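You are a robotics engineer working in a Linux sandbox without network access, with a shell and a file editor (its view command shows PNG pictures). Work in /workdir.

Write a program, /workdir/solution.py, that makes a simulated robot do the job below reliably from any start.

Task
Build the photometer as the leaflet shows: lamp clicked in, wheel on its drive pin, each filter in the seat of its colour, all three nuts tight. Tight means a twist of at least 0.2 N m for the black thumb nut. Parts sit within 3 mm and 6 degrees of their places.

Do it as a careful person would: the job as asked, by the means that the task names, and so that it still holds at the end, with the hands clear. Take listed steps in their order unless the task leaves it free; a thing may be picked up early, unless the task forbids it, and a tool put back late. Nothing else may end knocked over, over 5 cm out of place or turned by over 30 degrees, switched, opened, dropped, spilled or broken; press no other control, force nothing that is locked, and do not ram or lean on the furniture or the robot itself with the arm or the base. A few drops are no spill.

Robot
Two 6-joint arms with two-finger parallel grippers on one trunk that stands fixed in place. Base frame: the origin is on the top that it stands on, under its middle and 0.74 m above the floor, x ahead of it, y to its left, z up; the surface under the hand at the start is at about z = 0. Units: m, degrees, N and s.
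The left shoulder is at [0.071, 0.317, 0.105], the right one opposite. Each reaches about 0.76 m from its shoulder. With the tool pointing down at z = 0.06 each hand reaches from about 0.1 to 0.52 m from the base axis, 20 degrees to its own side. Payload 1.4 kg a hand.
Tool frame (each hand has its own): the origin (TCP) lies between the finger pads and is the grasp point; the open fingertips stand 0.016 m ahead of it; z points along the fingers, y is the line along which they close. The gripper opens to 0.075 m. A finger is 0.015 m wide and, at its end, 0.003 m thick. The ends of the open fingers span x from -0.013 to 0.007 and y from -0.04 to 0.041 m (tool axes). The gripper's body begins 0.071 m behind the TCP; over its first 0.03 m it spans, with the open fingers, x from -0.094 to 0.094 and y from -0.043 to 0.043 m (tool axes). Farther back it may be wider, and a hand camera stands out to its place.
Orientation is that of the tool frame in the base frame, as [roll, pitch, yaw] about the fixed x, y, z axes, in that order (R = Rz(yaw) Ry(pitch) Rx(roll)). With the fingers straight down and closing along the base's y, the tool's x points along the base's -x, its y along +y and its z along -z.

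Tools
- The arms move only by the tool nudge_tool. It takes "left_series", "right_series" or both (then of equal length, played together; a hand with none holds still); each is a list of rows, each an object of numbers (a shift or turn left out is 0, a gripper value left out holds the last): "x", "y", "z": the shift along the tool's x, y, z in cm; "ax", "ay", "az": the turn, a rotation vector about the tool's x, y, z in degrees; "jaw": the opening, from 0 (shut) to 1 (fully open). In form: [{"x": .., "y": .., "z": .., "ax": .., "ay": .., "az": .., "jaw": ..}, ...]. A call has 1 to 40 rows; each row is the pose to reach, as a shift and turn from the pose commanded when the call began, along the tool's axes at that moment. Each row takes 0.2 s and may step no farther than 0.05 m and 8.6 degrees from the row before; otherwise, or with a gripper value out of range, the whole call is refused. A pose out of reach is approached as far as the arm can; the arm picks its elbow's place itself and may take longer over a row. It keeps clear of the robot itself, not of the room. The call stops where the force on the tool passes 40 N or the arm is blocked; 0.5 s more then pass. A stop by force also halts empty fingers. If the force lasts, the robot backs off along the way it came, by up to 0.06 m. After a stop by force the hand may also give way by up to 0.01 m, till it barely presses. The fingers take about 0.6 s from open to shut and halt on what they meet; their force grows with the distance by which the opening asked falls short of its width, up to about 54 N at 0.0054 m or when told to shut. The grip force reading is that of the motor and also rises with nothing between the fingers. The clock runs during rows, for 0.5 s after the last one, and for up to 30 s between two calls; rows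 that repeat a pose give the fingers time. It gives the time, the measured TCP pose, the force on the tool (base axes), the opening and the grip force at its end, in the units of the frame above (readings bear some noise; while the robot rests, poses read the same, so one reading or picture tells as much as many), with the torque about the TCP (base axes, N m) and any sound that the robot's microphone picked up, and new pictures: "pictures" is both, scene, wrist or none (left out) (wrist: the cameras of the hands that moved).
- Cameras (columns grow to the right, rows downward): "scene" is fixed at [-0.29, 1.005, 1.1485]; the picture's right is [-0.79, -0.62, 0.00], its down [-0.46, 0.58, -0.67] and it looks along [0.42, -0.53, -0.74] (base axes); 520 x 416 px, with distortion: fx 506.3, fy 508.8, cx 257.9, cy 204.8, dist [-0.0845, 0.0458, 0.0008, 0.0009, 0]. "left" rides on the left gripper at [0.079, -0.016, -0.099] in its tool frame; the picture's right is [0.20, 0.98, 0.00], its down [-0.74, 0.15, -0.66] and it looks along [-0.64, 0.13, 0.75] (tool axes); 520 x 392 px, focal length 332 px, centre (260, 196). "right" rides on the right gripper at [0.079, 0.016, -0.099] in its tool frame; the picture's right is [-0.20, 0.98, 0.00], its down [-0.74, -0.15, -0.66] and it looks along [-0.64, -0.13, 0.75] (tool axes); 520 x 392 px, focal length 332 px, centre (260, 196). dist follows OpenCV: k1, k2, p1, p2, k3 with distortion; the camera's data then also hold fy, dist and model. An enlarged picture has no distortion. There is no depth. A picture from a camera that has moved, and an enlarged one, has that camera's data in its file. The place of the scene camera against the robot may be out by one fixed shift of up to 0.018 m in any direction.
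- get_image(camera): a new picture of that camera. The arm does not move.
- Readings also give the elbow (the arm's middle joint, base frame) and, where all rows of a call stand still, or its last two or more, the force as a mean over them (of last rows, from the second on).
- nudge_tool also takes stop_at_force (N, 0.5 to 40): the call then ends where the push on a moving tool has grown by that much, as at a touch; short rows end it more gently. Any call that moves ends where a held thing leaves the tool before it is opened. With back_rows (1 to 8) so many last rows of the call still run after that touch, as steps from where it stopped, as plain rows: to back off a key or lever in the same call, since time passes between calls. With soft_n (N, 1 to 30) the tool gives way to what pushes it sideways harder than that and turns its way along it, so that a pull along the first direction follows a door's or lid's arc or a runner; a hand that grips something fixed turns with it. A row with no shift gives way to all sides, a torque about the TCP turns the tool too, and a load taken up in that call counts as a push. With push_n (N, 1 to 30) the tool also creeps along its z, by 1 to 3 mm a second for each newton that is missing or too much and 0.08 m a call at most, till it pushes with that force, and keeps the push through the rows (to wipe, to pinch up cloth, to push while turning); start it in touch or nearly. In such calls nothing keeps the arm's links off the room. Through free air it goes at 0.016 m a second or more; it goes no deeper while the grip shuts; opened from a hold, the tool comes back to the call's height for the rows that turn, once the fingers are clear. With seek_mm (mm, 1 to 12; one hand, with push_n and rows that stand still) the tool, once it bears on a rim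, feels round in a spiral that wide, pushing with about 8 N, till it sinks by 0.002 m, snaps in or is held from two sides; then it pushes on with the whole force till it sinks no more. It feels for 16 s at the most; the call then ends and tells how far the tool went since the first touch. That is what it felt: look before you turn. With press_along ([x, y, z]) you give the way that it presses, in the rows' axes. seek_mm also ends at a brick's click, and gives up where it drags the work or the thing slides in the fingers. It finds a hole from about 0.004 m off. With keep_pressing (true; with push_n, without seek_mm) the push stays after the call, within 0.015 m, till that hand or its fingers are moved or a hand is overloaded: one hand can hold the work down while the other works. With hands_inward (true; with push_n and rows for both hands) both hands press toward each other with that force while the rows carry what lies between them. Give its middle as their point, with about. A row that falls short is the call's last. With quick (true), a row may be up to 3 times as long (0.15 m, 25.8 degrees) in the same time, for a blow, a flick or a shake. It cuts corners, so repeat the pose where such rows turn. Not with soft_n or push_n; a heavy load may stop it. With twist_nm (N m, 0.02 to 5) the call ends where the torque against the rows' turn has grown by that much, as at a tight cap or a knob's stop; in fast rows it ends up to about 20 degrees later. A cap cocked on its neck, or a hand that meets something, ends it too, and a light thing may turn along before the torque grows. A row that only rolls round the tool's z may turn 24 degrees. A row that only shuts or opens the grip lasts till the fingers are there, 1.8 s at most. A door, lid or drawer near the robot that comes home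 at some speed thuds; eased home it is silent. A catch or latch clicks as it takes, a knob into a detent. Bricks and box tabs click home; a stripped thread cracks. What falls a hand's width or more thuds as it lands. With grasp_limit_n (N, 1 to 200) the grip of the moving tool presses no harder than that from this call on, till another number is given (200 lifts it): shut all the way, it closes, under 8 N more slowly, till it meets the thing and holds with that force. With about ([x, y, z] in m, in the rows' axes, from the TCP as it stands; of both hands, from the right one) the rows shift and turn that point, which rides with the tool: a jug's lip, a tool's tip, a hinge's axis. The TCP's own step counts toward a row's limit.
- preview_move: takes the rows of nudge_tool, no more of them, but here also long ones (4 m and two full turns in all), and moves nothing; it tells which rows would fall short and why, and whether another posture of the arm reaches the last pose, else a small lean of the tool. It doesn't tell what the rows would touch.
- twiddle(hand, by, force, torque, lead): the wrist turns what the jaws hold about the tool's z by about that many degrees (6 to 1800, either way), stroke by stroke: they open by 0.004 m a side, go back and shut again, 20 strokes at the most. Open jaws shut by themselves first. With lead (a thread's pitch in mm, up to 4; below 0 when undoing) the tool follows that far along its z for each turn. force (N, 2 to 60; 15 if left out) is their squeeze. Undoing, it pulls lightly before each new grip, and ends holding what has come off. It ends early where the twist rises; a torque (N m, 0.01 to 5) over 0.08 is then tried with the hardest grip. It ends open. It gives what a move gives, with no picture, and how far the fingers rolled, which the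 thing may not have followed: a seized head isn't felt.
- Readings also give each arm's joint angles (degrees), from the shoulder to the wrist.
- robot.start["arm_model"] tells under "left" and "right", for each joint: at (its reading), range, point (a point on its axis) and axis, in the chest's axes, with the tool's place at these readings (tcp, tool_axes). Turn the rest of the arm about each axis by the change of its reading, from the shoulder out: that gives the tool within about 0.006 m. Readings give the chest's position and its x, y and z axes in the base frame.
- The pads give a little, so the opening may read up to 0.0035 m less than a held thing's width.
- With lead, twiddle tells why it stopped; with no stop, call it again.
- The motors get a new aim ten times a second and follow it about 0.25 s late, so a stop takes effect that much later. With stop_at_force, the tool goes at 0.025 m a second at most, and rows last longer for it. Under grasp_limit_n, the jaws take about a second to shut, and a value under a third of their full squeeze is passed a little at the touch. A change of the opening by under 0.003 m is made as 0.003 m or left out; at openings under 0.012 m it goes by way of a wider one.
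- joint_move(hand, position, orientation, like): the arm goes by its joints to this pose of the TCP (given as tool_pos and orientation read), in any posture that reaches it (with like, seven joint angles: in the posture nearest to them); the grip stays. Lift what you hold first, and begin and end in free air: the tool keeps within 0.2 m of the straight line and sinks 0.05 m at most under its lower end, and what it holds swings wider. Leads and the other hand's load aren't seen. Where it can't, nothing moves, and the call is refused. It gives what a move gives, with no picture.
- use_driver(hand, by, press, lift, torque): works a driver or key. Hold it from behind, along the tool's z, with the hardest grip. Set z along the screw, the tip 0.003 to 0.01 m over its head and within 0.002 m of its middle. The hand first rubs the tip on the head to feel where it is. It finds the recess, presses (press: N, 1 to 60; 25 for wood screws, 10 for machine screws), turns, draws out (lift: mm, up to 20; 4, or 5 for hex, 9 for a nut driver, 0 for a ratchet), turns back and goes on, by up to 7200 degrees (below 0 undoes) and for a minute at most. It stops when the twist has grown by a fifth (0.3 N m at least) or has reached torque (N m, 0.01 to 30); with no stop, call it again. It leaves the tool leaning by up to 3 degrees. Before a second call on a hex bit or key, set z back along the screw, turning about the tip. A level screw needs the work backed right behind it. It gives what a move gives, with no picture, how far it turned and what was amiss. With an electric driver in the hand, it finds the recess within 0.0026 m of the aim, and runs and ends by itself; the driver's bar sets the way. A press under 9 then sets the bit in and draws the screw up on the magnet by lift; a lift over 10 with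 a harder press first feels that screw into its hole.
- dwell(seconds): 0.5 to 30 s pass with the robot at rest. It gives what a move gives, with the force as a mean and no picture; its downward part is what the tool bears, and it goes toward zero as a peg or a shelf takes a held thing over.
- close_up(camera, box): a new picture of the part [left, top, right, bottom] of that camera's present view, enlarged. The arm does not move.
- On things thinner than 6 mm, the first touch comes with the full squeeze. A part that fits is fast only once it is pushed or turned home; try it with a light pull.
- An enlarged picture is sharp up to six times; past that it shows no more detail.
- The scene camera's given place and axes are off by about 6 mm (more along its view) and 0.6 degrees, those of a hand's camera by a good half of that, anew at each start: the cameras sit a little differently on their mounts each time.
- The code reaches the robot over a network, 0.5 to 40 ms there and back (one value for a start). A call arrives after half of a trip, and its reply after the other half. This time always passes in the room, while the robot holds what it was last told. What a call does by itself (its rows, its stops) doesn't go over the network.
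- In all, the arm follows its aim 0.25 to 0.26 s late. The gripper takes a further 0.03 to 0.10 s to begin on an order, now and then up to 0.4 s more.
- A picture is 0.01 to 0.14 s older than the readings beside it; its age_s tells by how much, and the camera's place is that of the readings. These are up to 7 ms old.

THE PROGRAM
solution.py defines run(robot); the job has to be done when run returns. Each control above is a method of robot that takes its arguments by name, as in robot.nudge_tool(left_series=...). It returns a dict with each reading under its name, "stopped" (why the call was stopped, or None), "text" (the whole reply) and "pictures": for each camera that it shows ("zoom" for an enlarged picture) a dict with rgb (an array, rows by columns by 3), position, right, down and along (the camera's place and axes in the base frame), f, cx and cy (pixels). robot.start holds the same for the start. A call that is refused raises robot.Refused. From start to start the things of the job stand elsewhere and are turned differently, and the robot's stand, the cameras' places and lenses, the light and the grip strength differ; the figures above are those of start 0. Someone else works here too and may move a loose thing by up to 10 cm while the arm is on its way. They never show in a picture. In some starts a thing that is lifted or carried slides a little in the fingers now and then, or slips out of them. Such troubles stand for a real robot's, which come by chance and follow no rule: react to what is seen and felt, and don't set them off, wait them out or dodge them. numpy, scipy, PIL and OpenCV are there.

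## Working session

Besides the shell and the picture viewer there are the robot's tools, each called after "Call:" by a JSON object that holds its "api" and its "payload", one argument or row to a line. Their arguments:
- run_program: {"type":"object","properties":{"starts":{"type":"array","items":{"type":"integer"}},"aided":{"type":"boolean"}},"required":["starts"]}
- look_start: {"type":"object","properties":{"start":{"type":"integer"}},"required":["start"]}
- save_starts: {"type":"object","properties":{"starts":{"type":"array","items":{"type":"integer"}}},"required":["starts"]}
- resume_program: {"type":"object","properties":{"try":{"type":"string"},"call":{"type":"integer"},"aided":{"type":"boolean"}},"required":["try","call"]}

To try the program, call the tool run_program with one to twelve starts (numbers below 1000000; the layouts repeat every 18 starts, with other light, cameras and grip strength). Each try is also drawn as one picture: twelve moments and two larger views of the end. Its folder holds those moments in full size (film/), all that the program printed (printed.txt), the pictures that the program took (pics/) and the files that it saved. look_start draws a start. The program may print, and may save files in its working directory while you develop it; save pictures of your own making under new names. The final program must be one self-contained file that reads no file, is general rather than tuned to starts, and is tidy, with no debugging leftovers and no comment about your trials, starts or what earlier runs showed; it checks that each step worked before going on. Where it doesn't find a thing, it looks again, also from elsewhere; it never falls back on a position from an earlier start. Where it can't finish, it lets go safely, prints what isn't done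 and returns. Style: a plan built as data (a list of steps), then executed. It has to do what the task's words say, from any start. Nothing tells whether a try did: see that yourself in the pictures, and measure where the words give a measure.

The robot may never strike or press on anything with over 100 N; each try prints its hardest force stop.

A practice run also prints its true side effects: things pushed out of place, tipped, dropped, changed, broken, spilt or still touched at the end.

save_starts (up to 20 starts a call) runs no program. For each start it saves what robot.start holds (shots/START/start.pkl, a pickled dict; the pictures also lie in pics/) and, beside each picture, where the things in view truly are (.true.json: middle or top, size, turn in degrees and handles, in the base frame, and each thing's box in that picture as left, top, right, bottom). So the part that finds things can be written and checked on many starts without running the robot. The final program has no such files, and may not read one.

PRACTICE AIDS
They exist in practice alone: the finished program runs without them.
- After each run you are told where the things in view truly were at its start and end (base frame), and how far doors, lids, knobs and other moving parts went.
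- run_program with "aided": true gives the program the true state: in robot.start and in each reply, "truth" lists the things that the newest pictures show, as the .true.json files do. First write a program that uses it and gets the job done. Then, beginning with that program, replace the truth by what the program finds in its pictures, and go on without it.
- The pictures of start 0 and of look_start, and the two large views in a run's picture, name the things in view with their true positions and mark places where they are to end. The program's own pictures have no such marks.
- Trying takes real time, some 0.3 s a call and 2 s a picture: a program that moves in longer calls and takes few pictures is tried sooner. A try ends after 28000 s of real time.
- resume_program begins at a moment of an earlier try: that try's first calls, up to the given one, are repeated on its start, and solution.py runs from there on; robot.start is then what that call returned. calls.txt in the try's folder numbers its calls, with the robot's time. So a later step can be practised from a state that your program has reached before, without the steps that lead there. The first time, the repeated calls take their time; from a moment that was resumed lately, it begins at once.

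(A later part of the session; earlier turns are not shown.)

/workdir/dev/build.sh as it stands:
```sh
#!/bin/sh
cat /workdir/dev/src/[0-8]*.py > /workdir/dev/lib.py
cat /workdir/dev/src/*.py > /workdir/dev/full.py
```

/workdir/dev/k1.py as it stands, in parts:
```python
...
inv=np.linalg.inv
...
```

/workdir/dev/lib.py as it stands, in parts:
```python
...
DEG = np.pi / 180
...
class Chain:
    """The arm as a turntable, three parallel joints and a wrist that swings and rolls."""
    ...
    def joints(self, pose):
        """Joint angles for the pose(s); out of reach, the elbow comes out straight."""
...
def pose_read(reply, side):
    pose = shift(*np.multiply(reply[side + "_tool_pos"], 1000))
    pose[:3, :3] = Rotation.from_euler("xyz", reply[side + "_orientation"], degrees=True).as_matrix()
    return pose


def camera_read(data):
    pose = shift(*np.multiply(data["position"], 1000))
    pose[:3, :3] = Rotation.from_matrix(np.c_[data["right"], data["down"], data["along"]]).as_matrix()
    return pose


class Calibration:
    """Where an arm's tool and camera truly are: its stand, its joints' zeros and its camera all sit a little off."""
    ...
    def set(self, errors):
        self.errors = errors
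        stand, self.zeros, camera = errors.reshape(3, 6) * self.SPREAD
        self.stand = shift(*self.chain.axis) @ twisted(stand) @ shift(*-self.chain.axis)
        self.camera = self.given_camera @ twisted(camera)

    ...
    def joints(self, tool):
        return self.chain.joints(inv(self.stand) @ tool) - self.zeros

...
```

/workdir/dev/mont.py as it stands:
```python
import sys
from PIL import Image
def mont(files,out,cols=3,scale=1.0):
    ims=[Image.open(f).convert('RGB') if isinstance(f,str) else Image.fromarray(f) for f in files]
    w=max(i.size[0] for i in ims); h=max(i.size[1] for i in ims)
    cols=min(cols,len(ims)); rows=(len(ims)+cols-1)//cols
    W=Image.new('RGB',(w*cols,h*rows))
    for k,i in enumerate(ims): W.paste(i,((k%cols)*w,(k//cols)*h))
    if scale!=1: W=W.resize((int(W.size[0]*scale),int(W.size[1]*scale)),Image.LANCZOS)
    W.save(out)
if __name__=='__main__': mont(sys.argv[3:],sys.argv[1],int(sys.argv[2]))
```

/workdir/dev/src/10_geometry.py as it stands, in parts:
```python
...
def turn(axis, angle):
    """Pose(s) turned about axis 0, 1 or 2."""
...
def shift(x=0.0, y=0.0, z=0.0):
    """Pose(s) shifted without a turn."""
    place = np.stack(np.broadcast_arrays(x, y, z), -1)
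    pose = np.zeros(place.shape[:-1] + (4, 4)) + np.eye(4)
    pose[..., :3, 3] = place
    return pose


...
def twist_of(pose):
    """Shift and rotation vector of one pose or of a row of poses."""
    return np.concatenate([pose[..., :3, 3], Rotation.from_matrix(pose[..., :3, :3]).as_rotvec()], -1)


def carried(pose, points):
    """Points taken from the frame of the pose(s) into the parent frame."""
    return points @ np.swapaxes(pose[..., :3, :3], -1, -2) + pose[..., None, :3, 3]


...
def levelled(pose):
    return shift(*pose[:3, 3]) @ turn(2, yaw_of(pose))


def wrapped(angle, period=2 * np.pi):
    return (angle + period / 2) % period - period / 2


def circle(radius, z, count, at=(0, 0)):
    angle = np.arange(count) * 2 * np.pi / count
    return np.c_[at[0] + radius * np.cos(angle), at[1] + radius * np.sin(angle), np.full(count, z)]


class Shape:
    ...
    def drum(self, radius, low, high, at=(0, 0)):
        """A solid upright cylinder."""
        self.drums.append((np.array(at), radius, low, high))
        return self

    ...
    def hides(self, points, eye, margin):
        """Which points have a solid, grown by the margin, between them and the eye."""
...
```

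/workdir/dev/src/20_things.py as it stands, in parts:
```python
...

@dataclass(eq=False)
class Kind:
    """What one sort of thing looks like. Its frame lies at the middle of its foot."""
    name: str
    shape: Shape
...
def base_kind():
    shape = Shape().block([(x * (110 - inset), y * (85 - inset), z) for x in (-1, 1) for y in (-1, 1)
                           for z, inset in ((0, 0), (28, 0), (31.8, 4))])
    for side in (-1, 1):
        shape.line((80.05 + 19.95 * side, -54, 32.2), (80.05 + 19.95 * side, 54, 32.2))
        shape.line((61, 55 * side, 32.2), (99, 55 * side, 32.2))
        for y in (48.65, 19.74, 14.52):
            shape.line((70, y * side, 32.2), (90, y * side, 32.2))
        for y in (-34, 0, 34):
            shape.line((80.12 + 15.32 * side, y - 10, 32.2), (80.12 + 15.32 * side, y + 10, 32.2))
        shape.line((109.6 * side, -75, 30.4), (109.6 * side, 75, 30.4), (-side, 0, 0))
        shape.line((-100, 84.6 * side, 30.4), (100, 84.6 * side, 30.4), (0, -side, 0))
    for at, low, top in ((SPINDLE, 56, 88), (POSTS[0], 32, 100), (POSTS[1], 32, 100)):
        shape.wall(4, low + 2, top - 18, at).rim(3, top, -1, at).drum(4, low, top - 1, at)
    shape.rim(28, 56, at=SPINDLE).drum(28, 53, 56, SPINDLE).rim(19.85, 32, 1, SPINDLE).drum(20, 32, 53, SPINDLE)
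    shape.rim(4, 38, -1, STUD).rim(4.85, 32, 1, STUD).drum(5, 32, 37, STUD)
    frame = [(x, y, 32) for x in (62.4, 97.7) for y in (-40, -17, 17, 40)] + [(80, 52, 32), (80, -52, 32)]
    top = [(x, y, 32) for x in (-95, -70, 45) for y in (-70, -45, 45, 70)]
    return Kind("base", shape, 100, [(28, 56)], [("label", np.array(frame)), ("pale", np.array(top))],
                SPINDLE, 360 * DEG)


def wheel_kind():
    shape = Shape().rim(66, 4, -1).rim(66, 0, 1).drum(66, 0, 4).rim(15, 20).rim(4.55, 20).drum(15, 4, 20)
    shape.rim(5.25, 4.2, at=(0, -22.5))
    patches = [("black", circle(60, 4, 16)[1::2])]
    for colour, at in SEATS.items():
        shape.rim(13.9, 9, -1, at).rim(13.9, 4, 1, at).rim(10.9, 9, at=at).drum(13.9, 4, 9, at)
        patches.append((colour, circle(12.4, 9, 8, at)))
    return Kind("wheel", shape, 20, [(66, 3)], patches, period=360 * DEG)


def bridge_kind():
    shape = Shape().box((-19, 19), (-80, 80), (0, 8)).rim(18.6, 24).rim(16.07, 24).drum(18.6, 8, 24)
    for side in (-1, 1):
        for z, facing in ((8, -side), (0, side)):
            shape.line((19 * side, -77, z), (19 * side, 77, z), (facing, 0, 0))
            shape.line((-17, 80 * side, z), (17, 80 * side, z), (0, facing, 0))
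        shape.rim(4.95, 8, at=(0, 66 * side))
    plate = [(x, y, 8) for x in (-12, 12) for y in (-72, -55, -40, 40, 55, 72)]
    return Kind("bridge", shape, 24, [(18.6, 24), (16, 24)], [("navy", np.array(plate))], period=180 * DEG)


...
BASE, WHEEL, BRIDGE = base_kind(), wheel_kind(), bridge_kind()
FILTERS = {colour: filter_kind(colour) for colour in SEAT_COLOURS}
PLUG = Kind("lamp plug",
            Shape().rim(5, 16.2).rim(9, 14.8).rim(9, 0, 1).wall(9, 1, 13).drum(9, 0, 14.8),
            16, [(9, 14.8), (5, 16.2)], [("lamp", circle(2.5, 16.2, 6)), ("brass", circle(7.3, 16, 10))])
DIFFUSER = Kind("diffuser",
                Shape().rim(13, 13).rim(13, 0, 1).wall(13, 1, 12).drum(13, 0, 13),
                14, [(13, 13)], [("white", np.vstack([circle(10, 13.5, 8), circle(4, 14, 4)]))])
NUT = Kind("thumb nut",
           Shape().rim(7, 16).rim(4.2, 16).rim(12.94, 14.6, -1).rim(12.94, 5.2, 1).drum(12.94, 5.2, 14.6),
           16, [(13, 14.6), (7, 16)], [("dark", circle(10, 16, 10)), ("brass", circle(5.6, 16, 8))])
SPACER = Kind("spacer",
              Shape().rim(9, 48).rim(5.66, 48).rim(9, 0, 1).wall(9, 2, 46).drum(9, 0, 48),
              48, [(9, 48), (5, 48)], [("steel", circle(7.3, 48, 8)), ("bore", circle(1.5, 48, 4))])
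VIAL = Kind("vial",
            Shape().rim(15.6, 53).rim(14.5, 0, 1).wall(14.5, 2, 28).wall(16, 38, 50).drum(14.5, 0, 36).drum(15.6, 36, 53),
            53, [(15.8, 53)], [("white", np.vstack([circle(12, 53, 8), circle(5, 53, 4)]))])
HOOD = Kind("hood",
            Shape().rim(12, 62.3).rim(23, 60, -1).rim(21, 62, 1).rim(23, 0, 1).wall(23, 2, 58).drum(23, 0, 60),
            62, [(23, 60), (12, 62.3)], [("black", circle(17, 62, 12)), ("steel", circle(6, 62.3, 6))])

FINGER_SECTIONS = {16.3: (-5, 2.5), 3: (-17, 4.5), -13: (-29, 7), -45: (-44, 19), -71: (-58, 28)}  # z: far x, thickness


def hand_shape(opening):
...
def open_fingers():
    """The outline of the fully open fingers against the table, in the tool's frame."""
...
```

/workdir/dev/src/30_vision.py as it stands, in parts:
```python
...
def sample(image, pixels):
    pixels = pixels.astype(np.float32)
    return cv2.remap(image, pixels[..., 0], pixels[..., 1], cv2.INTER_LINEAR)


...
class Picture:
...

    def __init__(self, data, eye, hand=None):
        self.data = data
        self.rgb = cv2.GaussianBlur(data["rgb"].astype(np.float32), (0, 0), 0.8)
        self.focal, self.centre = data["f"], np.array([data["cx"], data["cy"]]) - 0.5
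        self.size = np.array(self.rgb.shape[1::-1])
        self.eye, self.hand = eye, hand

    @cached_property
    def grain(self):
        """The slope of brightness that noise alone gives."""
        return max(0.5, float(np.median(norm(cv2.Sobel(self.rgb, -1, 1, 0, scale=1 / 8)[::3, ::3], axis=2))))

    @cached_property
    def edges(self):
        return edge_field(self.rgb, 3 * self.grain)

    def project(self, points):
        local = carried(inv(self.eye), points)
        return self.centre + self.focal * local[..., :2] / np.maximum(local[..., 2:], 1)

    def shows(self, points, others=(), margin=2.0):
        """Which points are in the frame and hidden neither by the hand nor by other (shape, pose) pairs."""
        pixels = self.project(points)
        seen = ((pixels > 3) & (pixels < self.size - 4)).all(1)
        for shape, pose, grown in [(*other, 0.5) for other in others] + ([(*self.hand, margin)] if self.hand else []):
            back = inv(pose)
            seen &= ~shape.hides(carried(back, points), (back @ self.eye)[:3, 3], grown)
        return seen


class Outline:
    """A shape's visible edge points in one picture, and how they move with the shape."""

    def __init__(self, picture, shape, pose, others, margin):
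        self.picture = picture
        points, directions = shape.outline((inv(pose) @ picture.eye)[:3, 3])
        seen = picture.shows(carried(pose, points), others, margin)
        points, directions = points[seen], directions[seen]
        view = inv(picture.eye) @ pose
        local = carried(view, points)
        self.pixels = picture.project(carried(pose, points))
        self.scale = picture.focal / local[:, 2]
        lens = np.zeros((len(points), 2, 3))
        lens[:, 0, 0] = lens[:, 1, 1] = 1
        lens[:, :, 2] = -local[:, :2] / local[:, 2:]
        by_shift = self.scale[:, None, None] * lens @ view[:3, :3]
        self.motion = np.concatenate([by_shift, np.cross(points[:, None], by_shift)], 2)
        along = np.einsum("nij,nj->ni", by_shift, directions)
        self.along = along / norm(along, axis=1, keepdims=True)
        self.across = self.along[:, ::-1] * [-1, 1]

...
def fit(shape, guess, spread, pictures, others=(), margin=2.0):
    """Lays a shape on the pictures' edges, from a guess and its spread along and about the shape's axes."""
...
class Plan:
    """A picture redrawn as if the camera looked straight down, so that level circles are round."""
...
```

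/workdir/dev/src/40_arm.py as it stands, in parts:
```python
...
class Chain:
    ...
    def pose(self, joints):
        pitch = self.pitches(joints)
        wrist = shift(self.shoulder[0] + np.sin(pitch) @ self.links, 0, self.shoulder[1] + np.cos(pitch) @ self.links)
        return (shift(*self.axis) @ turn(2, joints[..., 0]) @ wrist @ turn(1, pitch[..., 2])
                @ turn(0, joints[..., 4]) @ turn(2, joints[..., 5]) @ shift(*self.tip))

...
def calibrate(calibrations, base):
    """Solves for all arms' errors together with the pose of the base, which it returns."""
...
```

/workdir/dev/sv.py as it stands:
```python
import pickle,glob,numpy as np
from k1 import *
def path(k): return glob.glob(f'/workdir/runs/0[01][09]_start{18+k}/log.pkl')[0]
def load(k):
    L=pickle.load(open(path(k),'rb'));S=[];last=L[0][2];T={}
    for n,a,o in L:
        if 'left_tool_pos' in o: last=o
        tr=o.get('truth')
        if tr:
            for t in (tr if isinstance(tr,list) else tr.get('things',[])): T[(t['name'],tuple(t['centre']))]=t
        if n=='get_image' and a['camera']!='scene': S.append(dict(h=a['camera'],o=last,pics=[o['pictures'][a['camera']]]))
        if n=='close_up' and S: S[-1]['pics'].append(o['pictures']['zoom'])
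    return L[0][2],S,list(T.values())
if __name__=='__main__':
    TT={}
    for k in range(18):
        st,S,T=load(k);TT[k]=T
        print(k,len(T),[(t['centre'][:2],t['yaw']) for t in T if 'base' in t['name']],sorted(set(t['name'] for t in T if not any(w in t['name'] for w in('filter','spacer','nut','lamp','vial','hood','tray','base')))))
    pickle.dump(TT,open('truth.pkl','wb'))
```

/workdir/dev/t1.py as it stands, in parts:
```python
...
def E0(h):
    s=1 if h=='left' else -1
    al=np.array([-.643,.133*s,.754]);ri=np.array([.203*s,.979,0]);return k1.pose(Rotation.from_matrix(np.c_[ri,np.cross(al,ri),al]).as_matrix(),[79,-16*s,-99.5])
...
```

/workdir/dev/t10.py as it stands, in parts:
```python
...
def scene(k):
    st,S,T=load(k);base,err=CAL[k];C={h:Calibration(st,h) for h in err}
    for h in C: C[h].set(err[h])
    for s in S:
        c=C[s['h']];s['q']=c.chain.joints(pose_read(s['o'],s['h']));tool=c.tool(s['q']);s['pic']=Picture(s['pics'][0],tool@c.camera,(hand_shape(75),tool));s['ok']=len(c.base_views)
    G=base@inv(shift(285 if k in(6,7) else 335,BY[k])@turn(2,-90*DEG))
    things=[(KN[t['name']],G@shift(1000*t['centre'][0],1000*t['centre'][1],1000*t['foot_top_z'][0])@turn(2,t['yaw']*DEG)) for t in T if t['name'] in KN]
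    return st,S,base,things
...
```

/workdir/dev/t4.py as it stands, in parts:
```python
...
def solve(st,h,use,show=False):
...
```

```bash
cd /workdir/dev
python3 - <<'E'
s=open('src/20_things.py').read()
s=s.replace('''

@dataclass(eq=False)
class Kind:''','''COLOURS = {  # the ranges of hue, of saturation and of brightness against the table
    "red": ((-8, 9), (0.3, 1), (0.4, 9)), "orange": ((17, 31), (0.3, 1), (0.5, 9)),
    "yellow": ((46, 60), (0.3, 1), (0.6, 9)), "green": ((105, 140), (0.25, 1), (0.3, 9)),
    "teal": ((168, 192), (0.25, 1), (0.4, 9)), "blue": ((226, 245), (0.3, 1), (0.4, 9)),
    "purple": ((272, 298), (0.25, 1), (0.35, 9)), "navy": ((209, 222), (0.35, 1), (0.4, 9)),
    "brass": ((34, 50), (0.3, 1), (0.4, 9)), "lamp": ((46, 75), (0.2, 0.65), (1, 9)),
    "white": ((0, 360), (0, 0.1), (1.05, 9)), "steel": ((0, 360), (0, 0.3), (0.7, 9)),
    "black": ((0, 360), (0, 0.35), (0, 0.6))}


@dataclass(eq=False)
class Kind:''')
s=s.replace('("label", np','("navy", np').replace('("pale", np','("white", np').replace('("dark", ','("black", ').replace('("bore", ','("black", ')
s=s.replace('''

FINGER_SECTIONS''','''LOOSE = [WHEEL, BRIDGE, HOOD, VIAL, PLUG, DIFFUSER, *FILTERS.values(), SPACER, SPACER, NUT, NUT, NUT]

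FINGER_SECTIONS''')
s=s.replace('''6))])
LOOSE''','''6))])
LOOSE''')
open('src/20_things.py','w').write(s)
s=open('src/30_vision.py').read()
s=s.replace('''    def __init__(self, data, eye, hand=None):
        self.data = data
''','''    def __init__(self, data, eye, hand=None, grey=None):
        self.data, self.grey, self.colour_maps = data, grey, {}
''')
s=s.replace('''    def project(self, points):''','''    @cached_property
    def hsv(self):
        return cv2.split(cv2.cvtColor(self.rgb / np.float32(self.grey), cv2.COLOR_RGB2HSV))

    @cached_property
    def clear(self):
        """1 where the hand leaves the view free."""
        u, v = np.meshgrid(*((np.arange(0, size, 4) + 1.5 - at) / self.focal for size, at in zip(self.size, self.centre)))
        view = inv(self.hand[1]) @ self.eye
        far = carried(view, 1000 * np.c_[u.ravel(), v.ravel(), np.ones(u.size)])
        free = ~self.hand[0].hides(far, view[:3, 3], 1).reshape(u.shape)
        return cv2.resize(free.astype(np.float32), tuple(self.size))

    def colour_map(self, colour):
        """For each pixel, from 0 to 1, how well it fits the colour."""
        if colour not in self.colour_maps:
            hue, saturation, brightness = self.hsv
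            ranges = COLOURS[colour]
            hue = wrapped(hue - np.float32(np.mean(ranges[0])), 360) + np.float32(np.mean(ranges[0]))
            outside = [np.maximum(np.maximum(low - value, value - high), 0) / softness for value, (low, high), softness
                       in zip((hue, saturation, brightness), ranges, (3, 0.08, 0.15))]
            self.colour_maps[colour] = np.exp(-sum(each ** 2 for each in outside)) * self.clear
        return self.colour_maps[colour]

    def likeness(self, kind, poses):
        """For each pose, from 0 to 1, how well the picture has the colours of a thing that stands there."""
        shares = []
        for colour, points in kind.patches:
            pixels = self.project(carried(poses, points))
            found, seen = sample(self.colour_map(colour), pixels), sample(self.clear, pixels)
            shares.append((found.mean(1) + 0.03) / (seen.mean(1) + 0.1))
        return np.prod(shares, 0) ** (1 / len(shares))

    def project(self, points):''')
s+='''
    def spots(self, kind, floor):
        """The likeliest poses of such a thing, best first, each with a score from 0 to 1."""
        circles = self.circles(kind.rings, floor)
        if not len(circles):
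            return []
        yaws = np.arange(0, kind.period + 1e-9, 3 * DEG)
        poses = shift(circles[:, :1], circles[:, 1:2], floor) @ turn(2, yaws) @ shift(*-np.array(kind.ring_at))
        likeness = self.picture.likeness(kind, poses.reshape(-1, 4, 4)).reshape(len(circles), -1)
        scores, best = likeness.max(1) * circles[:, 2], likeness.argmax(1)
        return [(scores[i], poses[i, best[i]]) for i in np.argsort(-scores)[:6] if likeness[i, best[i]] > 0.35]


def table_grey(pictures):
    """The colour that a camera gives to the grey table."""
    pixels = np.vstack([picture.rgb[:250:4, ::4].reshape(-1, 3) for picture in pictures])
    pixels = pixels[(pixels.min(1) > np.maximum(60, 0.7 * pixels.max(1))) & (pixels.max(1) < 240)]
    return np.median(pixels / pixels.mean(1, keepdims=True), 0) * np.median(pixels.mean(1))
'''
open('src/30_vision.py','w').write(s)
E
sh build.sh; tail -32 src/20_things.py | head -12; cat > t12.py <<'E'
from t10 import *
def pics(S):
    for h in('left','right'):
        g=table_grey([s['pic'] for s in S if s['h']==h])
        for s in S:
            if s['h']==h: s['pic'].grey=g
    return [s['pic'] for s in S]
if __name__=='__main__':
  R=[]
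  for k in range(18):
    st,S,base,things=scene(k);t=time.time();P=pics(S)
    for i,pic in enumerate(P):
        plan=Plan(pic)
        for kind in list(dict.fromkeys(LOOSE))+[BASE]:
            for sc,W in plan.spots(kind,2):
                if not(0<W[0,3]<680 and abs(W[1,3])<850) or sc<.2: continue
                F=fit(kind.shape,W,[2,2,3,.5,.5,3 if kind.period else .01],[pic]);lk=pic.likeness(kind,F.pose[None])[0]
                d=min([norm(W[:2,3]-T[:2,3]) for kk,T in things+[(BASE,base)] if kk is kind]+[999])
                R.append(dict(k=k,i=i,kind=kind.name,sc=sc,q=F.quality,n=F.count,lk=lk,d=d,pose=F.pose,dist=norm(pic.eye[:3,3]-W[:3,3]),ok=S[i]['ok']))
    print(k,f'{time.time()-t:.0f}s',sum(r['k']==k for r in R),end='; ')
  pickle.dump(R,open('spots.pkl','wb'))
E
python3 t12.py
```

```text
              Shape().rim(9, 48).rim(5.66, 48).rim(9, 0, 1).wall(9, 2, 46).drum(9, 0, 48),
              48, [(9, 48), (5, 48)], [("steel", circle(7.3, 48, 8)), ("black", circle(1.5, 48, 4))])
VIAL = Kind("vial",
            Shape().rim(15.6, 53).rim(14.5, 0, 1).wall(14.5, 2, 28).wall(16, 38, 50).drum(14.5, 0, 36).drum(15.6, 36, 53),
            53, [(15.8, 53)], [("white", np.vstack([circle(12, 53, 8), circle(5, 53, 4)]))])
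HOOD = Kind("hood",
            Shape().rim(12, 62.3).rim(23, 60, -1).rim(21, 62, 1).rim(23, 0, 1).wall(23, 2, 58).drum(23, 0, 60),
            62, [(23, 60), (12, 62.3)], [("black", circle(17, 62, 12)), ("steel", circle(6, 62.3, 6))])
LOOSE = [WHEEL, BRIDGE, HOOD, VIAL, PLUG, DIFFUSER, *FILTERS.values(), SPACER, SPACER, NUT, NUT, NUT]

FINGER_SECTIONS = {16.3: (-5, 2.5), 3: (-17, 4.5), -13: (-29, 7), -45: (-44, 19), -71: (-58, 28)}  # z: far x, thickness

0 23s 493; 1 23s 515; 2 23s 530; 3 21s 461; 4 21s 476; 5 24s 518; 6 22s 477; 7 26s 557; 8 23s 510; 9 22s 542; 10 21s 489; 11 22s 483; 12 24s 563; 13 22s 468; 14 23s 521; 15 23s 493; 16 23s 492; 17 22s 513; 
```

```bash
cd /workdir/dev; cat > t13.py <<'E'
import pickle,numpy as np
R=pickle.load(open('spots.pkl','rb'));np.set_printoptions(precision=2,suppress=True,linewidth=170)
for kind in dict.fromkeys(r['kind'] for r in R):
    S=[r for r in R if r['kind']==kind and r['dist']<620];T=[r for r in S if r['d']<15];F=[r for r in S if r['d']>=15]
    f=lambda S,p:np.percentile([r['q']*r['lk'] for r in S] or [0],p)
    bt=np.array([max([r['q']*r['lk'] for r in T if r['k']==k]+[0]) for k in range(18)]);bf=np.array([max([r['q']*r['lk'] for r in F if r['k']==k]+[0]) for k in range(18)])
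    print(f'{kind:14}',len(T),f(T,[10,50]),len(F),f(F,[50,90,100]),'best true min',np.sort(bt)[:3],'margin',np.sort(bt-bf)[:4],np.argsort(bt-bf)[:3])
E
python3 t13.py
```

```text
hood           69 [0.81 0.89] 390 [0.2  0.33 0.92] best true min [0.78 0.84 0.84] margin [-0.1   0.01  0.45  0.45] [ 8  9 14]
vial           57 [0.77 0.82] 1309 [0.29 0.49 0.87] best true min [0.   0.   0.76] margin [-0.87 -0.67 -0.02 -0.  ] [ 0 10 11]
lamp plug      56 [0.7  0.82] 65 [0.29 0.61 0.8 ] best true min [0.77 0.82 0.82] margin [-0.03  0.03  0.18  0.23] [11  0 10]
diffuser       77 [0.43 0.64] 1157 [0.39 0.54 0.93] best true min [0.43 0.72 0.78] margin [-0.31 -0.14 -0.09 -0.06] [11  0  7]
red filter     87 [0.39 0.8 ] 90 [0.63 0.78 0.9 ] best true min [0.81 0.85 0.87] margin [-0.09  0.08  0.08  0.1 ] [9 7 4]
yellow filter  69 [0.44 0.79] 153 [0.45 0.68 0.92] best true min [0.79 0.82 0.85] margin [-0.13 -0.04  0.06  0.12] [8 9 5]
green filter   64 [0.35 0.81] 85 [0.58 0.76 0.87] best true min [0.65 0.72 0.81] margin [-0.16  0.03  0.03  0.04] [ 9 10  1]
teal filter    57 [0.54 0.78] 94 [0.66 0.79 0.85] best true min [0.68 0.79 0.84] margin [-0.15 -0.06 -0.01  0.01] [ 8  9 12]
blue filter    81 [0.38 0.78] 98 [0.57 0.77 0.89] best true min [0.83 0.86 0.87] margin [-0.06  0.07  0.08  0.08] [9 7 8]
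purple filter  59 [0.38 0.83] 91 [0.57 0.76 0.86] best true min [0.   0.75 0.83] margin [-0.86 -0.05  0.08  0.08] [ 9 10  5]
white filter   76 [0.41 0.64] 1155 [0.34 0.51 0.91] best true min [0.51 0.71 0.75] margin [-0.32 -0.07 -0.06 -0.06] [ 9 17 12]
base           137 [0.56 0.78] 885 [0.11 0.19 0.89] best true min [0.81 0.81 0.81] margin [-0.   -0.    0.    0.02] [14  6  9]
wheel          76 [0.55 0.83] 11 [0.83 0.9  0.9 ] best true min [0.8  0.84 0.84] margin [-0.05  0.03  0.48  0.8 ] [ 9  8 10]
orange filter  58 [0.52 0.84] 123 [0.57 0.78 0.89] best true min [0.76 0.84 0.84] margin [-0.13  0.04  0.06  0.07] [9 5 7]
spacer         161 [0.45 0.66] 681 [0.15 0.35 0.89] best true min [0.67 0.71 0.71] margin [-0.07  0.03  0.07  0.15] [ 0 15 11]
bridge         67 [0.75 0.82] 243 [0.19 0.41 0.87] best true min [0.   0.82 0.82] margin [-0.87  0.    0.02  0.03] [ 0 17 11]
thumb nut      70 [0.49 0.9 ] 132 [0.81 0.92 0.92] best true min [0. 0. 0.] margin [-0.92 -0.92 -0.92 -0.92] [ 1 10 17]
```

```bash
cd /workdir/dev; cat >> src/20_things.py <<'E'


@dataclass(eq=False)
class Thing:
    kind: Kind
    pose: np.ndarray

    @property
    def place(self):
        return self.pose[:3, 3]

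    @property
    def solid(self):
        return self.kind.shape, self.pose

    def distance(self, points):
        return self.kind.shape.distance(carried(inv(self.pose), points))
E
cat > src/35_finding.py <<'E'


def sightings(kind, picture, floor=2.0, wanted=lambda pose: True):
    """(score, fit) for each spot in the picture that looks like such a thing, best first."""
    found = []
    for score, pose in picture.plan.spots(kind, floor):
        if score > 0.25 and wanted(pose):
            laid = fit(kind.shape, pose, [2, 2, 3, 1, 1, 3 if kind.period else 0.01], [picture])
            found.append((laid.quality * picture.likeness(kind, laid.pose[None])[0], laid))
    return sorted(found, key=lambda each: -each[0])


def on_table(pose):
    return -50 < pose[0, 3] < 720 and abs(pose[1, 3]) < 900


def votes(kind, pictures, floor):
    """(score, thing) for each place where the pictures agree on such a thing."""
    seen = [[(score, laid.pose) for score, laid in sightings(kind, picture, floor, on_table)] for picture in pictures]
    top = circle(kind.rings[0][0], kind.rings[0][1], 6, kind.ring_at)
    result = []
    for _, pose in sum(seen, []):
        scores, weights, poses = [], [], []
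        for picture, each in zip(pictures, seen):
            away = norm(picture.eye[:3, 3] - pose[:3, 3])
            near = [(score, other) for score, other in each if norm(other[:2, 3] - pose[:2, 3]) < 4 + away / 60]
            if near or picture.sees(carried(pose, top)).all():
                score, other = near[0] if near else (0, pose)
                scores.append(score), weights.append(min(2, (450 / away) ** 4)), poses.append(other)
        merit = np.multiply(scores, weights)
        agreed = levelled(poses[merit.argmax()])
        agreed[:3, 3] = np.average([other[:3, 3] for other in poses], 0, merit + 1e-6)
        result.append((0.6 * merit.sum() / (sum(weights) + 0.3) + 0.4 * max(scores), Thing(kind, agreed)))
    return result


def find_things(kinds, pictures, known, floor=2.0):
    """The best match for each of the kinds, where no other thing stands."""
    candidates = [vote for kind in dict.fromkeys(kinds) for vote in votes(kind, pictures, floor) if vote[0] > 0.4]
    missing, found = list(kinds), []
    for score, thing in sorted(candidates, key=lambda vote: -vote[0] - bool(vote[1].kind.period)):
        foot = thing.place + [0, 0, 1.0]
        if thing.kind in missing and all(other.distance(foot[None])[0] > 4 for other in known + found):
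            missing.remove(thing.kind)
            thing.score = score
            found.append(thing)
    return found
E
python3 - <<'E'
s=open('src/30_vision.py').read()
s=s.replace('''    def project(self, points):''','''    @cached_property
    def plan(self):
        return Plan(self)

    def sees(self, points):
        """Which far points are in the frame and beside the hand."""
        return sample(self.clear, self.project(points)[None])[0] > 0.5

    def project(self, points):''')
s=s.replace('''        self.picture = picture
        focal, (cx, cy)''','''        self.picture = picture
        focal, (cx, cy)''')
open('src/30_vision.py','w').write(s)
s=open('src/20_things.py').read()
s=s.replace('''.drum(12.94, 5.2, 14.6),''','''.drum(12.94, 5.2, 14.6).drum(7, 0, 16),''')
open('src/20_things.py','w').write(s)
E
sh build.sh; cat > t14.py <<'E'
from t12 import *
from multiprocessing import Pool
def one(k):
    cv2.setNumThreads(1)
    st,S,base,things=scene(k);t=time.time();P=pics(S);P=[p for p,s in zip(P,S) if s['ok']>=2 or True]
    F=find_things(LOOSE,P,[Thing(BASE,base)]);line=f'{k} {time.time()-t:.0f}s n={len(F)} min {min(f.score for f in F):.2f}'
    for f in F:
        d=min([norm(f.place[:2]-T[:2,3]) for kk,T in things if kk is f.kind]+[999])
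        if (d>10 and not(f.kind is NUT and f.score>.7)) or f.score<.58: line+=f' | {f.kind.name} {f.place.round()} s{f.score:.2f} d{d:.0f}'
    return line+str([kk.name for kk in set(LOOSE) if sum(f.kind is kk for f in F)<LOOSE.count(kk)])
for l in Pool(2).imap(one,range(18)): print(l)
E
OMP_NUM_THREADS=1 OPENBLAS_NUM_THREADS=1 python3 t14.py
```

```text
0 17s n=19 min 0.49 | bridge [ 473. -278.    7.] s0.64 d28 | vial [508. -52.  10.] s0.69 d28 | thumb nut [290. -85.   7.] s0.62 d56 | diffuser [377. -38.   6.] s0.58 d33 | lamp plug [347.   1.  -0.] s0.57 d4 | spacer [ 333. -122.    5.] s0.56 d15 | spacer [ 314. -120.   -0.] s0.49 d20[]
1 19s n=19 min 0.56 | spacer [ 280. -421.    1.] s0.56 d3[]
2 18s n=19 min 0.61 | thumb nut [ 236. -265.    4.] s0.64 d999[]
3 18s n=19 min 0.64[]
4 17s n=19 min 0.63 | diffuser [205. 430.  19.] s0.85 d693[]
5 17s n=19 min 0.64[]
6 16s n=19 min 0.61 | thumb nut [213. -72.   6.] s0.70 d51[]
7 18s n=18 min 0.60 | white filter [ 325. -322.   -5.] s0.78 d617 | thumb nut [ 238. -251.    6.] s0.64 d999['spacer']
8 16s n=19 min 0.43 | hood [470.  43.  12.] s0.73 d42 | yellow filter [183.  16.  -1.] s0.57 d41 | spacer [ 323. -613.    1.] s0.56 d3 | spacer [ 317. -663.    2.] s0.55 d3 | teal filter [99. 22. -0.] s0.43 d6[]
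9 17s n=19 min 0.52 | wheel [469. 239.  17.] s0.72 d16 | hood [285. 399.   1.] s0.80 d29 | orange filter [234. 157.   2.] s0.75 d33 | yellow filter [297. 224.   4.] s0.73 d17 | red filter [295. 119.   2.] s0.64 d22 | teal filter [235. 207.   3.] s0.63 d33 | purple filter [240. 113.   2.] s0.57 d28 | green filter [239.  63.   3.] s0.57 d27 | blue filter [293.  60.   4.] s0.52 d30 | white filter [286. 153.   1.] s0.52 d36[]
10 17s n=19 min 0.46 | green filter [ 120. -111.   -0.] s0.50 d4 | vial [ 319. -436.  -11.] s0.46 d267[]
11 17s n=19 min 0.42 | bridge [448.   4.   3.] s0.72 d21 | vial [ 559. -108.    7.] s0.70 d19 | spacer [168. -26.   2.] s0.67 d19 | lamp plug [101.  80.   1.] s0.63 d29 | thumb nut [107. -52.   1.] s0.62 d53 | thumb nut [112. -28.   5.] s0.60 d30 | thumb nut [ 113. -102.    1.] s0.58 d103 | spacer [177. -78.   1.] s0.57 d17 | diffuser [202. -86.   6.] s0.42 d103[]
12 18s n=19 min 0.58 | thumb nut [ 316. -376.    4.] s0.58 d46[]
13 16s n=19 min 0.55 | lamp plug [139.  85.   1.] s0.55 d3[]
14 17s n=19 min 0.67[]
15 17s n=19 min 0.61[]
16 17s n=19 min 0.53 | thumb nut [233. -80.   5.] s0.69 d47 | thumb nut [230. -30.   4.] s0.68 d97 | lamp plug [226.  22.   6.] s0.53 d1[]
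17 18s n=19 min 0.61 | thumb nut [261. -59.   6.] s0.69 d999[]
```

```bash
cd /workdir/dev; python3 - <<'E'
s=open('src/35_finding.py').read()
s=s.replace('''            found.append((laid.quality * picture.likeness(kind, laid.pose[None])[0], laid))''','''            standing = np.exp(-((laid.pose[2, 3] - floor) / 12) ** 2)
            found.append((laid.quality * picture.likeness(kind, laid.pose[None])[0] * standing, laid))''')
s=s.replace("0.6 * merit.sum() / (sum(weights) + 0.3) + 0.4 * max(scores)","0.75 * merit.sum() / (sum(weights) + 0.3) + 0.25 * max(scores)")
s=s.replace("vote[0] > 0.4]","vote[0] > 0.35]")
open('src/35_finding.py','w').write(s)
s=open('t14.py').read()
s=s.replace("f.score>.7)) or f.score<.58","f.score>.5)) or f.score<.5").replace("    return line+","    pickle.dump([(v[0],v[1].kind.name,v[1].place) for kind in (VIAL,DIFFUSER,SPACER,FILTERS['white']) for v in votes(kind,P,2.)],open(f'/tmp/votes{k}.pkl','wb'))\n    return line+").replace("range(18)","[1,2,3,4,5,6,7,10,12,13,14,15,16,17]")
open('t14.py','w').write(s)
E
sh build.sh; OMP_NUM_THREADS=1 OPENBLAS_NUM_THREADS=1 python3 t14.py; cat > t15.py <<'E'
from t10 import *
for k in [1,2,3,4,5,6,7,10,12,13,14,15,16,17]:
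    V=pickle.load(open(f'/tmp/votes{k}.pkl','rb'));st,S,base,things=scene(k);line=f'{k}'
    for kind in (VIAL,DIFFUSER,SPACER,FILTERS['white']):
        P=[T[:2,3] for kk,T in things if kk is kind];W=[(s,p,min(norm(p[:2]-q) for q in P)) for s,n,p in V if n==kind.name]
        t=min(max([s for s,p,d in W if norm(p[:2]-q)<10]+[0]) for q in P);f=max([(s,tuple(p)) for s,p,d in W if d>18]);near=min(things,key=lambda a:norm(a[1][:2,3]-f[1][:2]))
        line+=f' | {kind.name[:5]} {t:.2f} / {f[0]:.2f} ({near[0].name[:6]} {norm(near[1][:2,3]-f[1][:2]):.0f})'
    print(line)
E
python3 t15.py
```

```text
1 19s n=19 min 0.52[]
2 18s n=19 min 0.54[]
3 17s n=19 min 0.60[]
4 18s n=19 min 0.58[]
5 18s n=19 min 0.59[]
6 17s n=19 min 0.46 | vial [ 75. 147.  -3.] s0.46 d5[]
7 18s n=19 min 0.51[]
10 17s n=18 min 0.45 | green filter [ 120. -111.   -0.] s0.45 d4['vial']
12 18s n=19 min 0.47 | thumb nut [ 315. -376.    4.] s0.47 d46[]
13 16s n=19 min 0.51[]
14 17s n=19 min 0.62[]
15 17s n=19 min 0.53[]
16 16s n=19 min 0.39 | lamp plug [226.  22.   6.] s0.39 d1[]
17 17s n=19 min 0.53[]
1 | vial 0.74 / 0.37 (bridge 141) | diffu 0.73 / 0.50 (hood 36) | space 0.52 / 0.18 (lamp p 199) | white 0.64 / 0.30 (yellow 13)
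2 | vial 0.70 / 0.33 (vial 114) | diffu 0.68 / 0.38 (wheel 337) | space 0.58 / 0.24 (teal f 23) | white 0.54 / 0.43 (diffus 2)
3 | vial 0.74 / 0.41 (diffus 206) | diffu 0.62 / 0.42 (white  4) | space 0.60 / 0.23 (bridge 181) | white 0.67 / 0.43 (diffus 2)
4 | vial 0.75 / 0.30 (diffus 10) | diffu 0.60 / 0.46 (white  4) | space 0.61 / 0.23 (teal f 23) | white 0.69 / 0.37 (spacer 3)
5 | vial 0.72 / 0.38 (lamp p 193) | diffu 0.69 / 0.46 (spacer 26) | space 0.59 / 0.18 (wheel 27) | white 0.72 / 0.44 (spacer 3)
6 | vial 0.46 / 0.53 (lamp p 153) | diffu 0.70 / 0.38 (spacer 353) | space 0.62 / 0.21 (bridge 143) | white 0.56 / 0.46 (spacer 12)
7 | vial 0.67 / 0.42 (diffus 14) | diffu 0.61 / 0.50 (spacer 27) | space 0.56 / 0.22 (teal f 22) | white 0.70 / 0.52 (spacer 1)
10 | vial 0.00 / 0.52 (lamp p 144) | diffu 0.74 / 0.40 (diffus 166) | space 0.55 / 0.19 (bridge 183) | white 0.68 / 0.39 (diffus 2)
12 | vial 0.69 / 0.40 (lamp p 136) | diffu 0.79 / 0.49 (vial 14) | space 0.59 / 0.24 (wheel 46) | white 0.61 / 0.34 (bridge 169)
13 | vial 0.67 / 0.37 (bridge 160) | diffu 0.61 / 0.39 (white  4) | space 0.66 / 0.26 (wheel 22) | white 0.65 / 0.42 (diffus 3)
14 | vial 0.76 / 0.42 (lamp p 134) | diffu 0.74 / 0.40 (spacer 26) | space 0.66 / 0.28 (vial 299) | white 0.62 / 0.41 (spacer 11)
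15 | vial 0.55 / 0.37 (lamp p 150) | diffu 0.67 / 0.43 (spacer 24) | space 0.57 / 0.37 (thumb  22) | white 0.53 / 0.40 (bridge 190)
16 | vial 0.65 / 0.43 (lamp p 149) | diffu 0.55 / 0.46 (white  5) | space 0.58 / 0.26 (bridge 178) | white 0.57 / 0.39 (bridge 138)
17 | vial 0.71 / 0.41 (lamp p 140) | diffu 0.59 / 0.41 (white  6) | space 0.71 / 0.28 (vial 148) | white 0.53 / 0.49 (spacer 7)
```

```bash
cd /workdir/dev; python3 - <<'E'
from t1 import *
start,B,V=pickle.load(open(f'/workdir/runs/012_start19/cal.pkl','rb'))
c=Calibration(start,'left');print(c.chain.tip,c.chain.links,c.chain.shoulder,c.chain.axis)
D=np.array([twist_of(inv(c.given_camera)@inv(pose_read(s['o'],'left'))@camera_read(p))/[1,1,1,DEG,DEG,DEG] for s in V if s['h']=='left' for p in s['pics']]);print(D.mean(0),D.std(0))
print({k:v for k,v in V[0]['pics'][1].items() if k!='rgb'})
L=pickle.load(open('/workdir/runs/006_start7/log.pkl','rb'))
print([(i,n,a) for i,(n,a,o) in enumerate(L) if a.get('camera')=='scene'][:10])
for k in (4,7):
  L=pickle.load(open(f'/workdir/runs/009_start{22 if k==4 else 19}/log.pkl','rb'));print([(i,n,a) for i,(n,a,o) in enumerate(L) if a.get('camera')=='scene'][:10])
E
ls /workdir/runs/012_start19/film; python3 -c "
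from PIL import Image;print(Image.open('/workdir/runs/012_start19/film.png').size)"
```

```text
[ 43.96   0.02 166.26] [263.97 252.28  74.06] (np.float64(20.000249998437525), np.float64(105.0)) [ 60.1 300. ]
[-1.44  0.52  0.54  0.06 -0.05  0.05] [0.59 0.39 0.49 0.04 0.04 0.02]
{'position': array([ 0.2 , -0.16,  0.29]), 'right': array([-0.9,  0.4, -0.2]), 'down': array([0.22, 0.79, 0.57]), 'along': array([ 0.38,  0.47, -0.8 ]), 'f': 862.2, 'cx': 520.0, 'cy': 509.6, 'age_s': 0.107}
[]
[(3, 'get_image', {'camera': 'scene'})]
[(3, 'get_image', {'camera': 'scene'})]
00_0s.png
01_19s.png
02_31s.png
03_47s.png
04_58s.png
05_74s.png
06_85s.png
07_109s.png
08_122s.png
09_144s.png
10_160s.png
11_183s.png
(1280, 1000)
```

```bash
cd /workdir/dev; python3 - <<'E'
from t1 import *
start,B,V=pickle.load(open(f'/workdir/runs/012_start19/cal.pkl','rb'))
c=Calibration(start,'left')
print(V[0]['pics'][0]['position'].tolist(),V[0]['pics'][0]['along'].tolist(),V[0]['o']['left_tool_pos'])
for s in V[:8]:
    print((c.chain.joints(pose_read(s['o'],'left'))/DEG).round(),*[(twist_of(inv(E0('left'))@inv(pose_read(s['o'],'left'))@camera_read(p))/[1,1,1,DEG,DEG,DEG]) for p in s['pics'][:2]])
print(twist_of(inv(E0('left'))@c.given_camera))
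ims=[]
from PIL import Image
for f in ('03_47s','05_74s','08_122s','10_160s'):
    ims.append(np.array(Image.open(f'/workdir/runs/012_start19/film/{f}.png').convert('RGB')))
print(ims[0].shape);mont(ims,'/workdir/v/a.png',2,1.5)
E
```

```text
[0.2019, -0.157, 0.2921] [0.382, 0.469, -0.7963] [0.2506, -0.1007, 0.1873]
[ -60.   25.   61.   82.   -2. -114.] [ 0.58  0.02 -0.49 -0.02 -0.09  0.02] [ 0.58  0.02 -0.49 -0.02 -0.09  0.02]
[-55.  23.  55.  84.   5. -20.] [-0.51 -0.52 -1.31 -0.01  0.03  0.09] [-0.51 -0.52 -1.31 -0.01  0.03  0.09]
[-49.  -9. 106.  56.   3. -19.] [-0.71 -0.39 -1.25 -0.06  0.    0.1 ] [-0.71 -0.39 -1.25 -0.06  0.    0.1 ]
[-65.  20.  74.  66. -13.  -5.] [-0.84 -0.38 -1.23 -0.06  0.01  0.04] [-0.84 -0.38 -1.23 -0.06  0.01  0.04]
[-59.  -6.  84.  71.   5.   7.] [-1.35 -0.37 -1.04  0.02  0.01  0.1 ] [-1.35 -0.37 -1.04  0.02  0.01  0.1 ]
[-75.  23.  62.  83. -11.  17.] [-1.39  0.12 -0.75  0.    0.05  0.09] [-1.39  0.12 -0.75  0.    0.05  0.09]
[-36.  19.  74.  66.  20.  20.] [-1.31 -0.82 -0.58 -0.05  0.01  0.1 ] [-1.31 -0.82 -0.58 -0.06  0.01  0.1 ]
[-54.   1.  94.  58.   0.  24.] [-1.49  0.11 -0.83  0.03  0.05  0.08] [-1.49  0.11 -0.83  0.03  0.05  0.08]
[ 0.22 -0.55 -1.14 -0.    0.    0.  ]
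(400, 640, 3)
```

View /workdir/v/a.png

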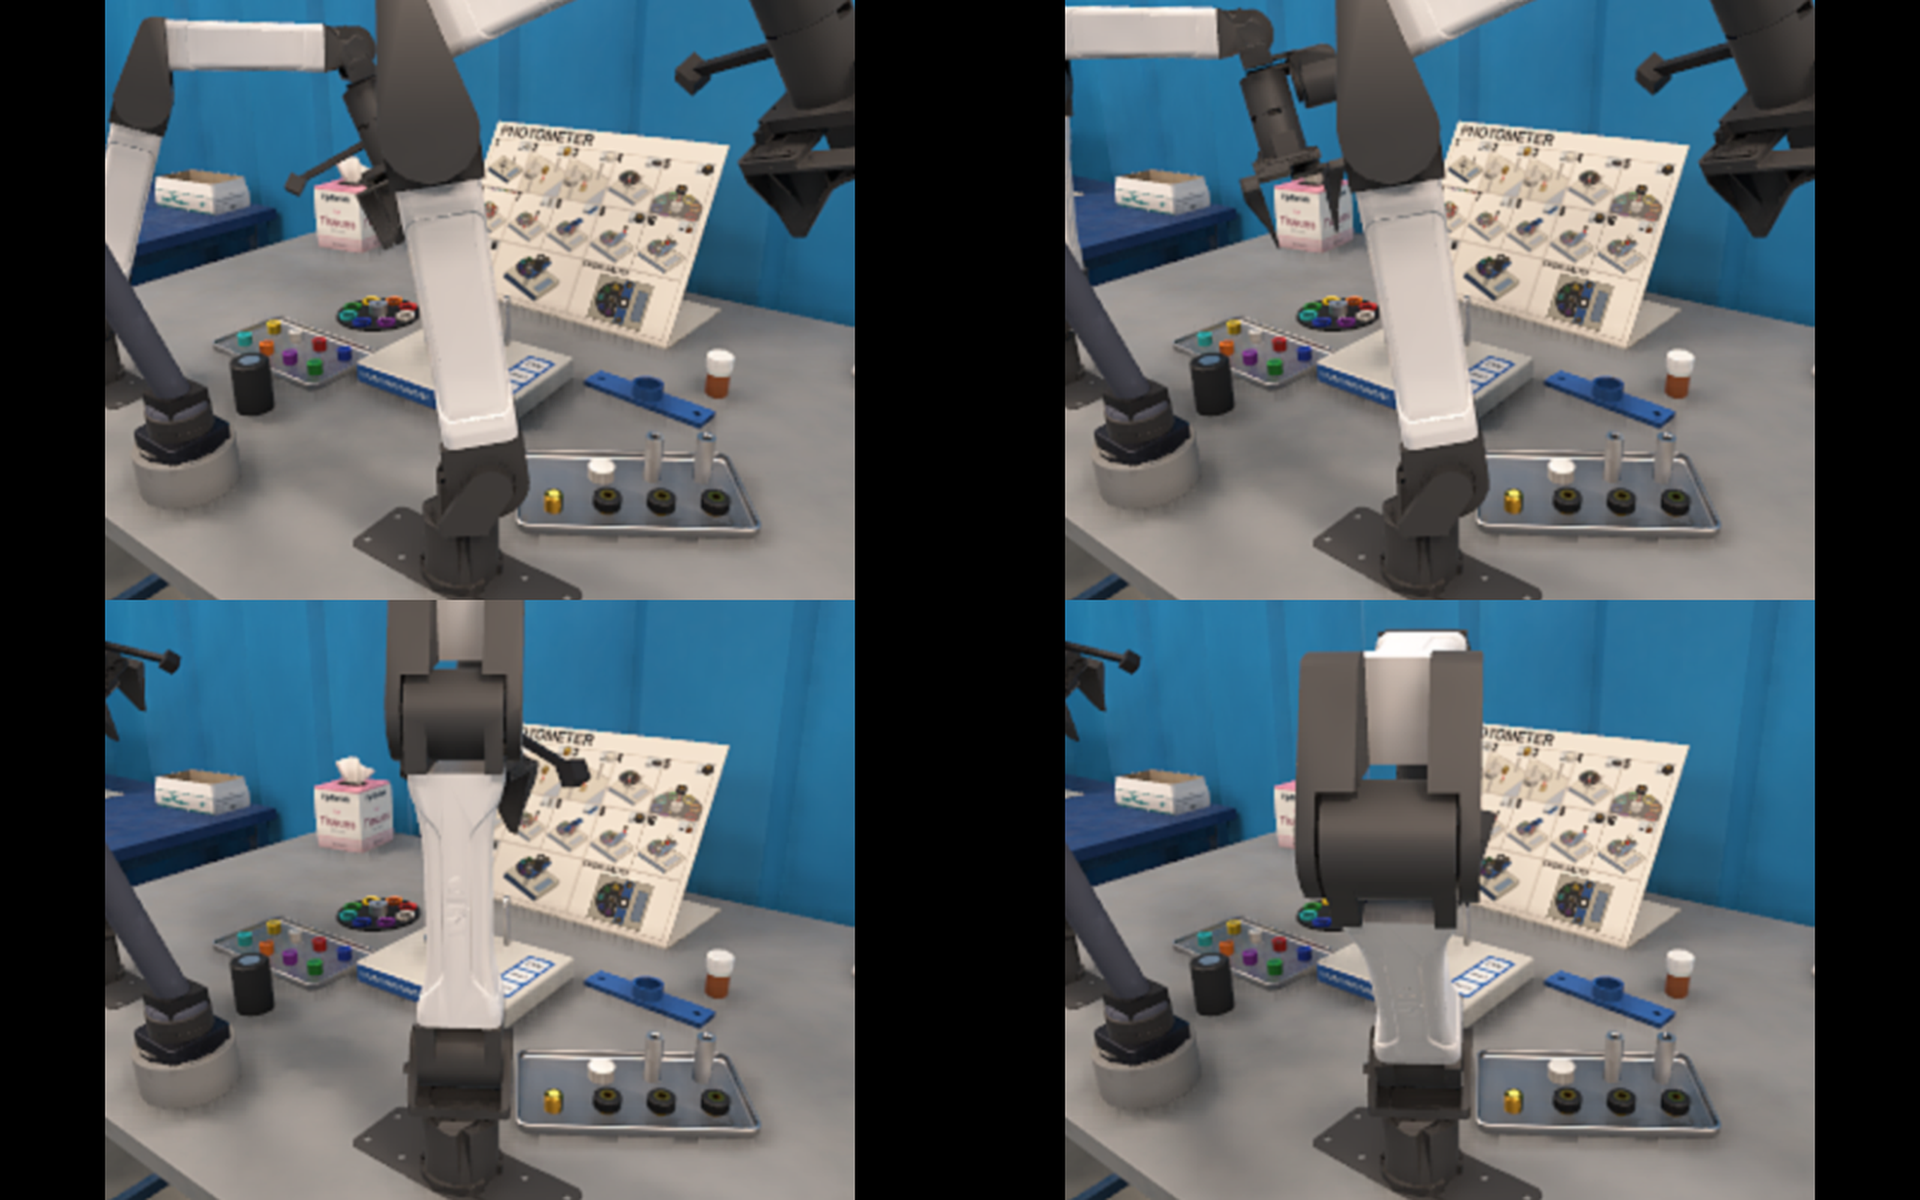

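```bash
cd /workdir/dev; python3 - <<'E'
from t4 import *
import t4
b=['off','E','base','mount']
RAW={st:pickle.load(open(f'/workdir/runs/012_start{st}/cal.pkl','rb')) for st in R}
def setq(mode):
    for st in R:
        start,B,V=RAW[st]
        for s,v in zip(V,R[st][3]):
            h=s['h'];c=Chain(start['arm_model'][h],start['chest position']);qt=c.joints(pose_read(s['o'],h));qc=c.joints(camera_read(s['pics'][0])@inv(E0(h)))
            j=np.array(s['o'][h+'_joint angles'])[[0,1,3,4,5,6]];j[4]-=90;qj=j*DEG*(np.array([-1,1,1,1,-1,-1]) if h=='left' else 1)
            v['qs']=qt,qc,qj;v['q']=np.dot(mode,[qt,qc,qj])
for mode in([1,0,0],[0,1,0],[0,0,1],[.5,.5,0],[0,.5,.5],[1/3,1/3,1/3]):
    setq(mode)
    for use in(b,b+['gsign','dirn']):
        r=np.vstack([solve(st,h,use)[0] for st in R for h in('left','right')]);print(np.round(mode,2),use[3:],np.sqrt((r**2).mean(0)))
Q=np.array([v['qs'] for v in R[19][3][:16]])/DEG
print((Q[:,0]-Q[:,2]).mean(0),(Q[:,0]-Q[:,2]).std(0));print((Q[:,1]-Q[:,2]).mean(0),(Q[:,1]-Q[:,2]).std(0))
E
```

```text
[1 0 0] ['mount'] [0.57 0.53 0.54 0.13 0.14 0.12]
[1 0 0] ['mount', 'gsign', 'dirn'] [0.41 0.4  0.24 0.1  0.08 0.1 ]
[0 1 0] ['mount'] [0.56 0.5  0.53 0.13 0.13 0.11]
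[0 1 0] ['mount', 'gsign', 'dirn'] [0.4  0.36 0.25 0.1  0.08 0.1 ]
[0 0 1] ['mount'] [0.62 0.55 0.62 0.14 0.15 0.12]
[0 0 1] ['mount', 'gsign', 'dirn'] [0.44 0.42 0.37 0.11 0.09 0.1 ]
[0.5 0.5 0. ] ['mount'] [0.56 0.51 0.52 0.13 0.14 0.12]
[0.5 0.5 0. ] ['mount', 'gsign', 'dirn'] [0.4  0.38 0.23 0.1  0.08 0.1 ]
[0.  0.5 0.5] ['mount'] [0.58 0.51 0.55 0.13 0.14 0.12]
[0.  0.5 0.5] ['mount', 'gsign', 'dirn'] [0.41 0.38 0.28 0.1  0.08 0.1 ]
[0.33 0.33 0.33] ['mount'] [0.57 0.51 0.54 0.13 0.14 0.12]
[0.33 0.33 0.33] ['mount', 'gsign', 'dirn'] [0.4  0.38 0.26 0.1  0.08 0.1 ]
[-0.01 -0.03  0.02  0.    0.   -0.02] [0.03 0.06 0.07 0.08 0.04 0.04]
[-0.19 -0.32  0.35 -0.07 -0.13 -0.15] [0.07 0.11 0.18 0.12 0.06 0.08]
```

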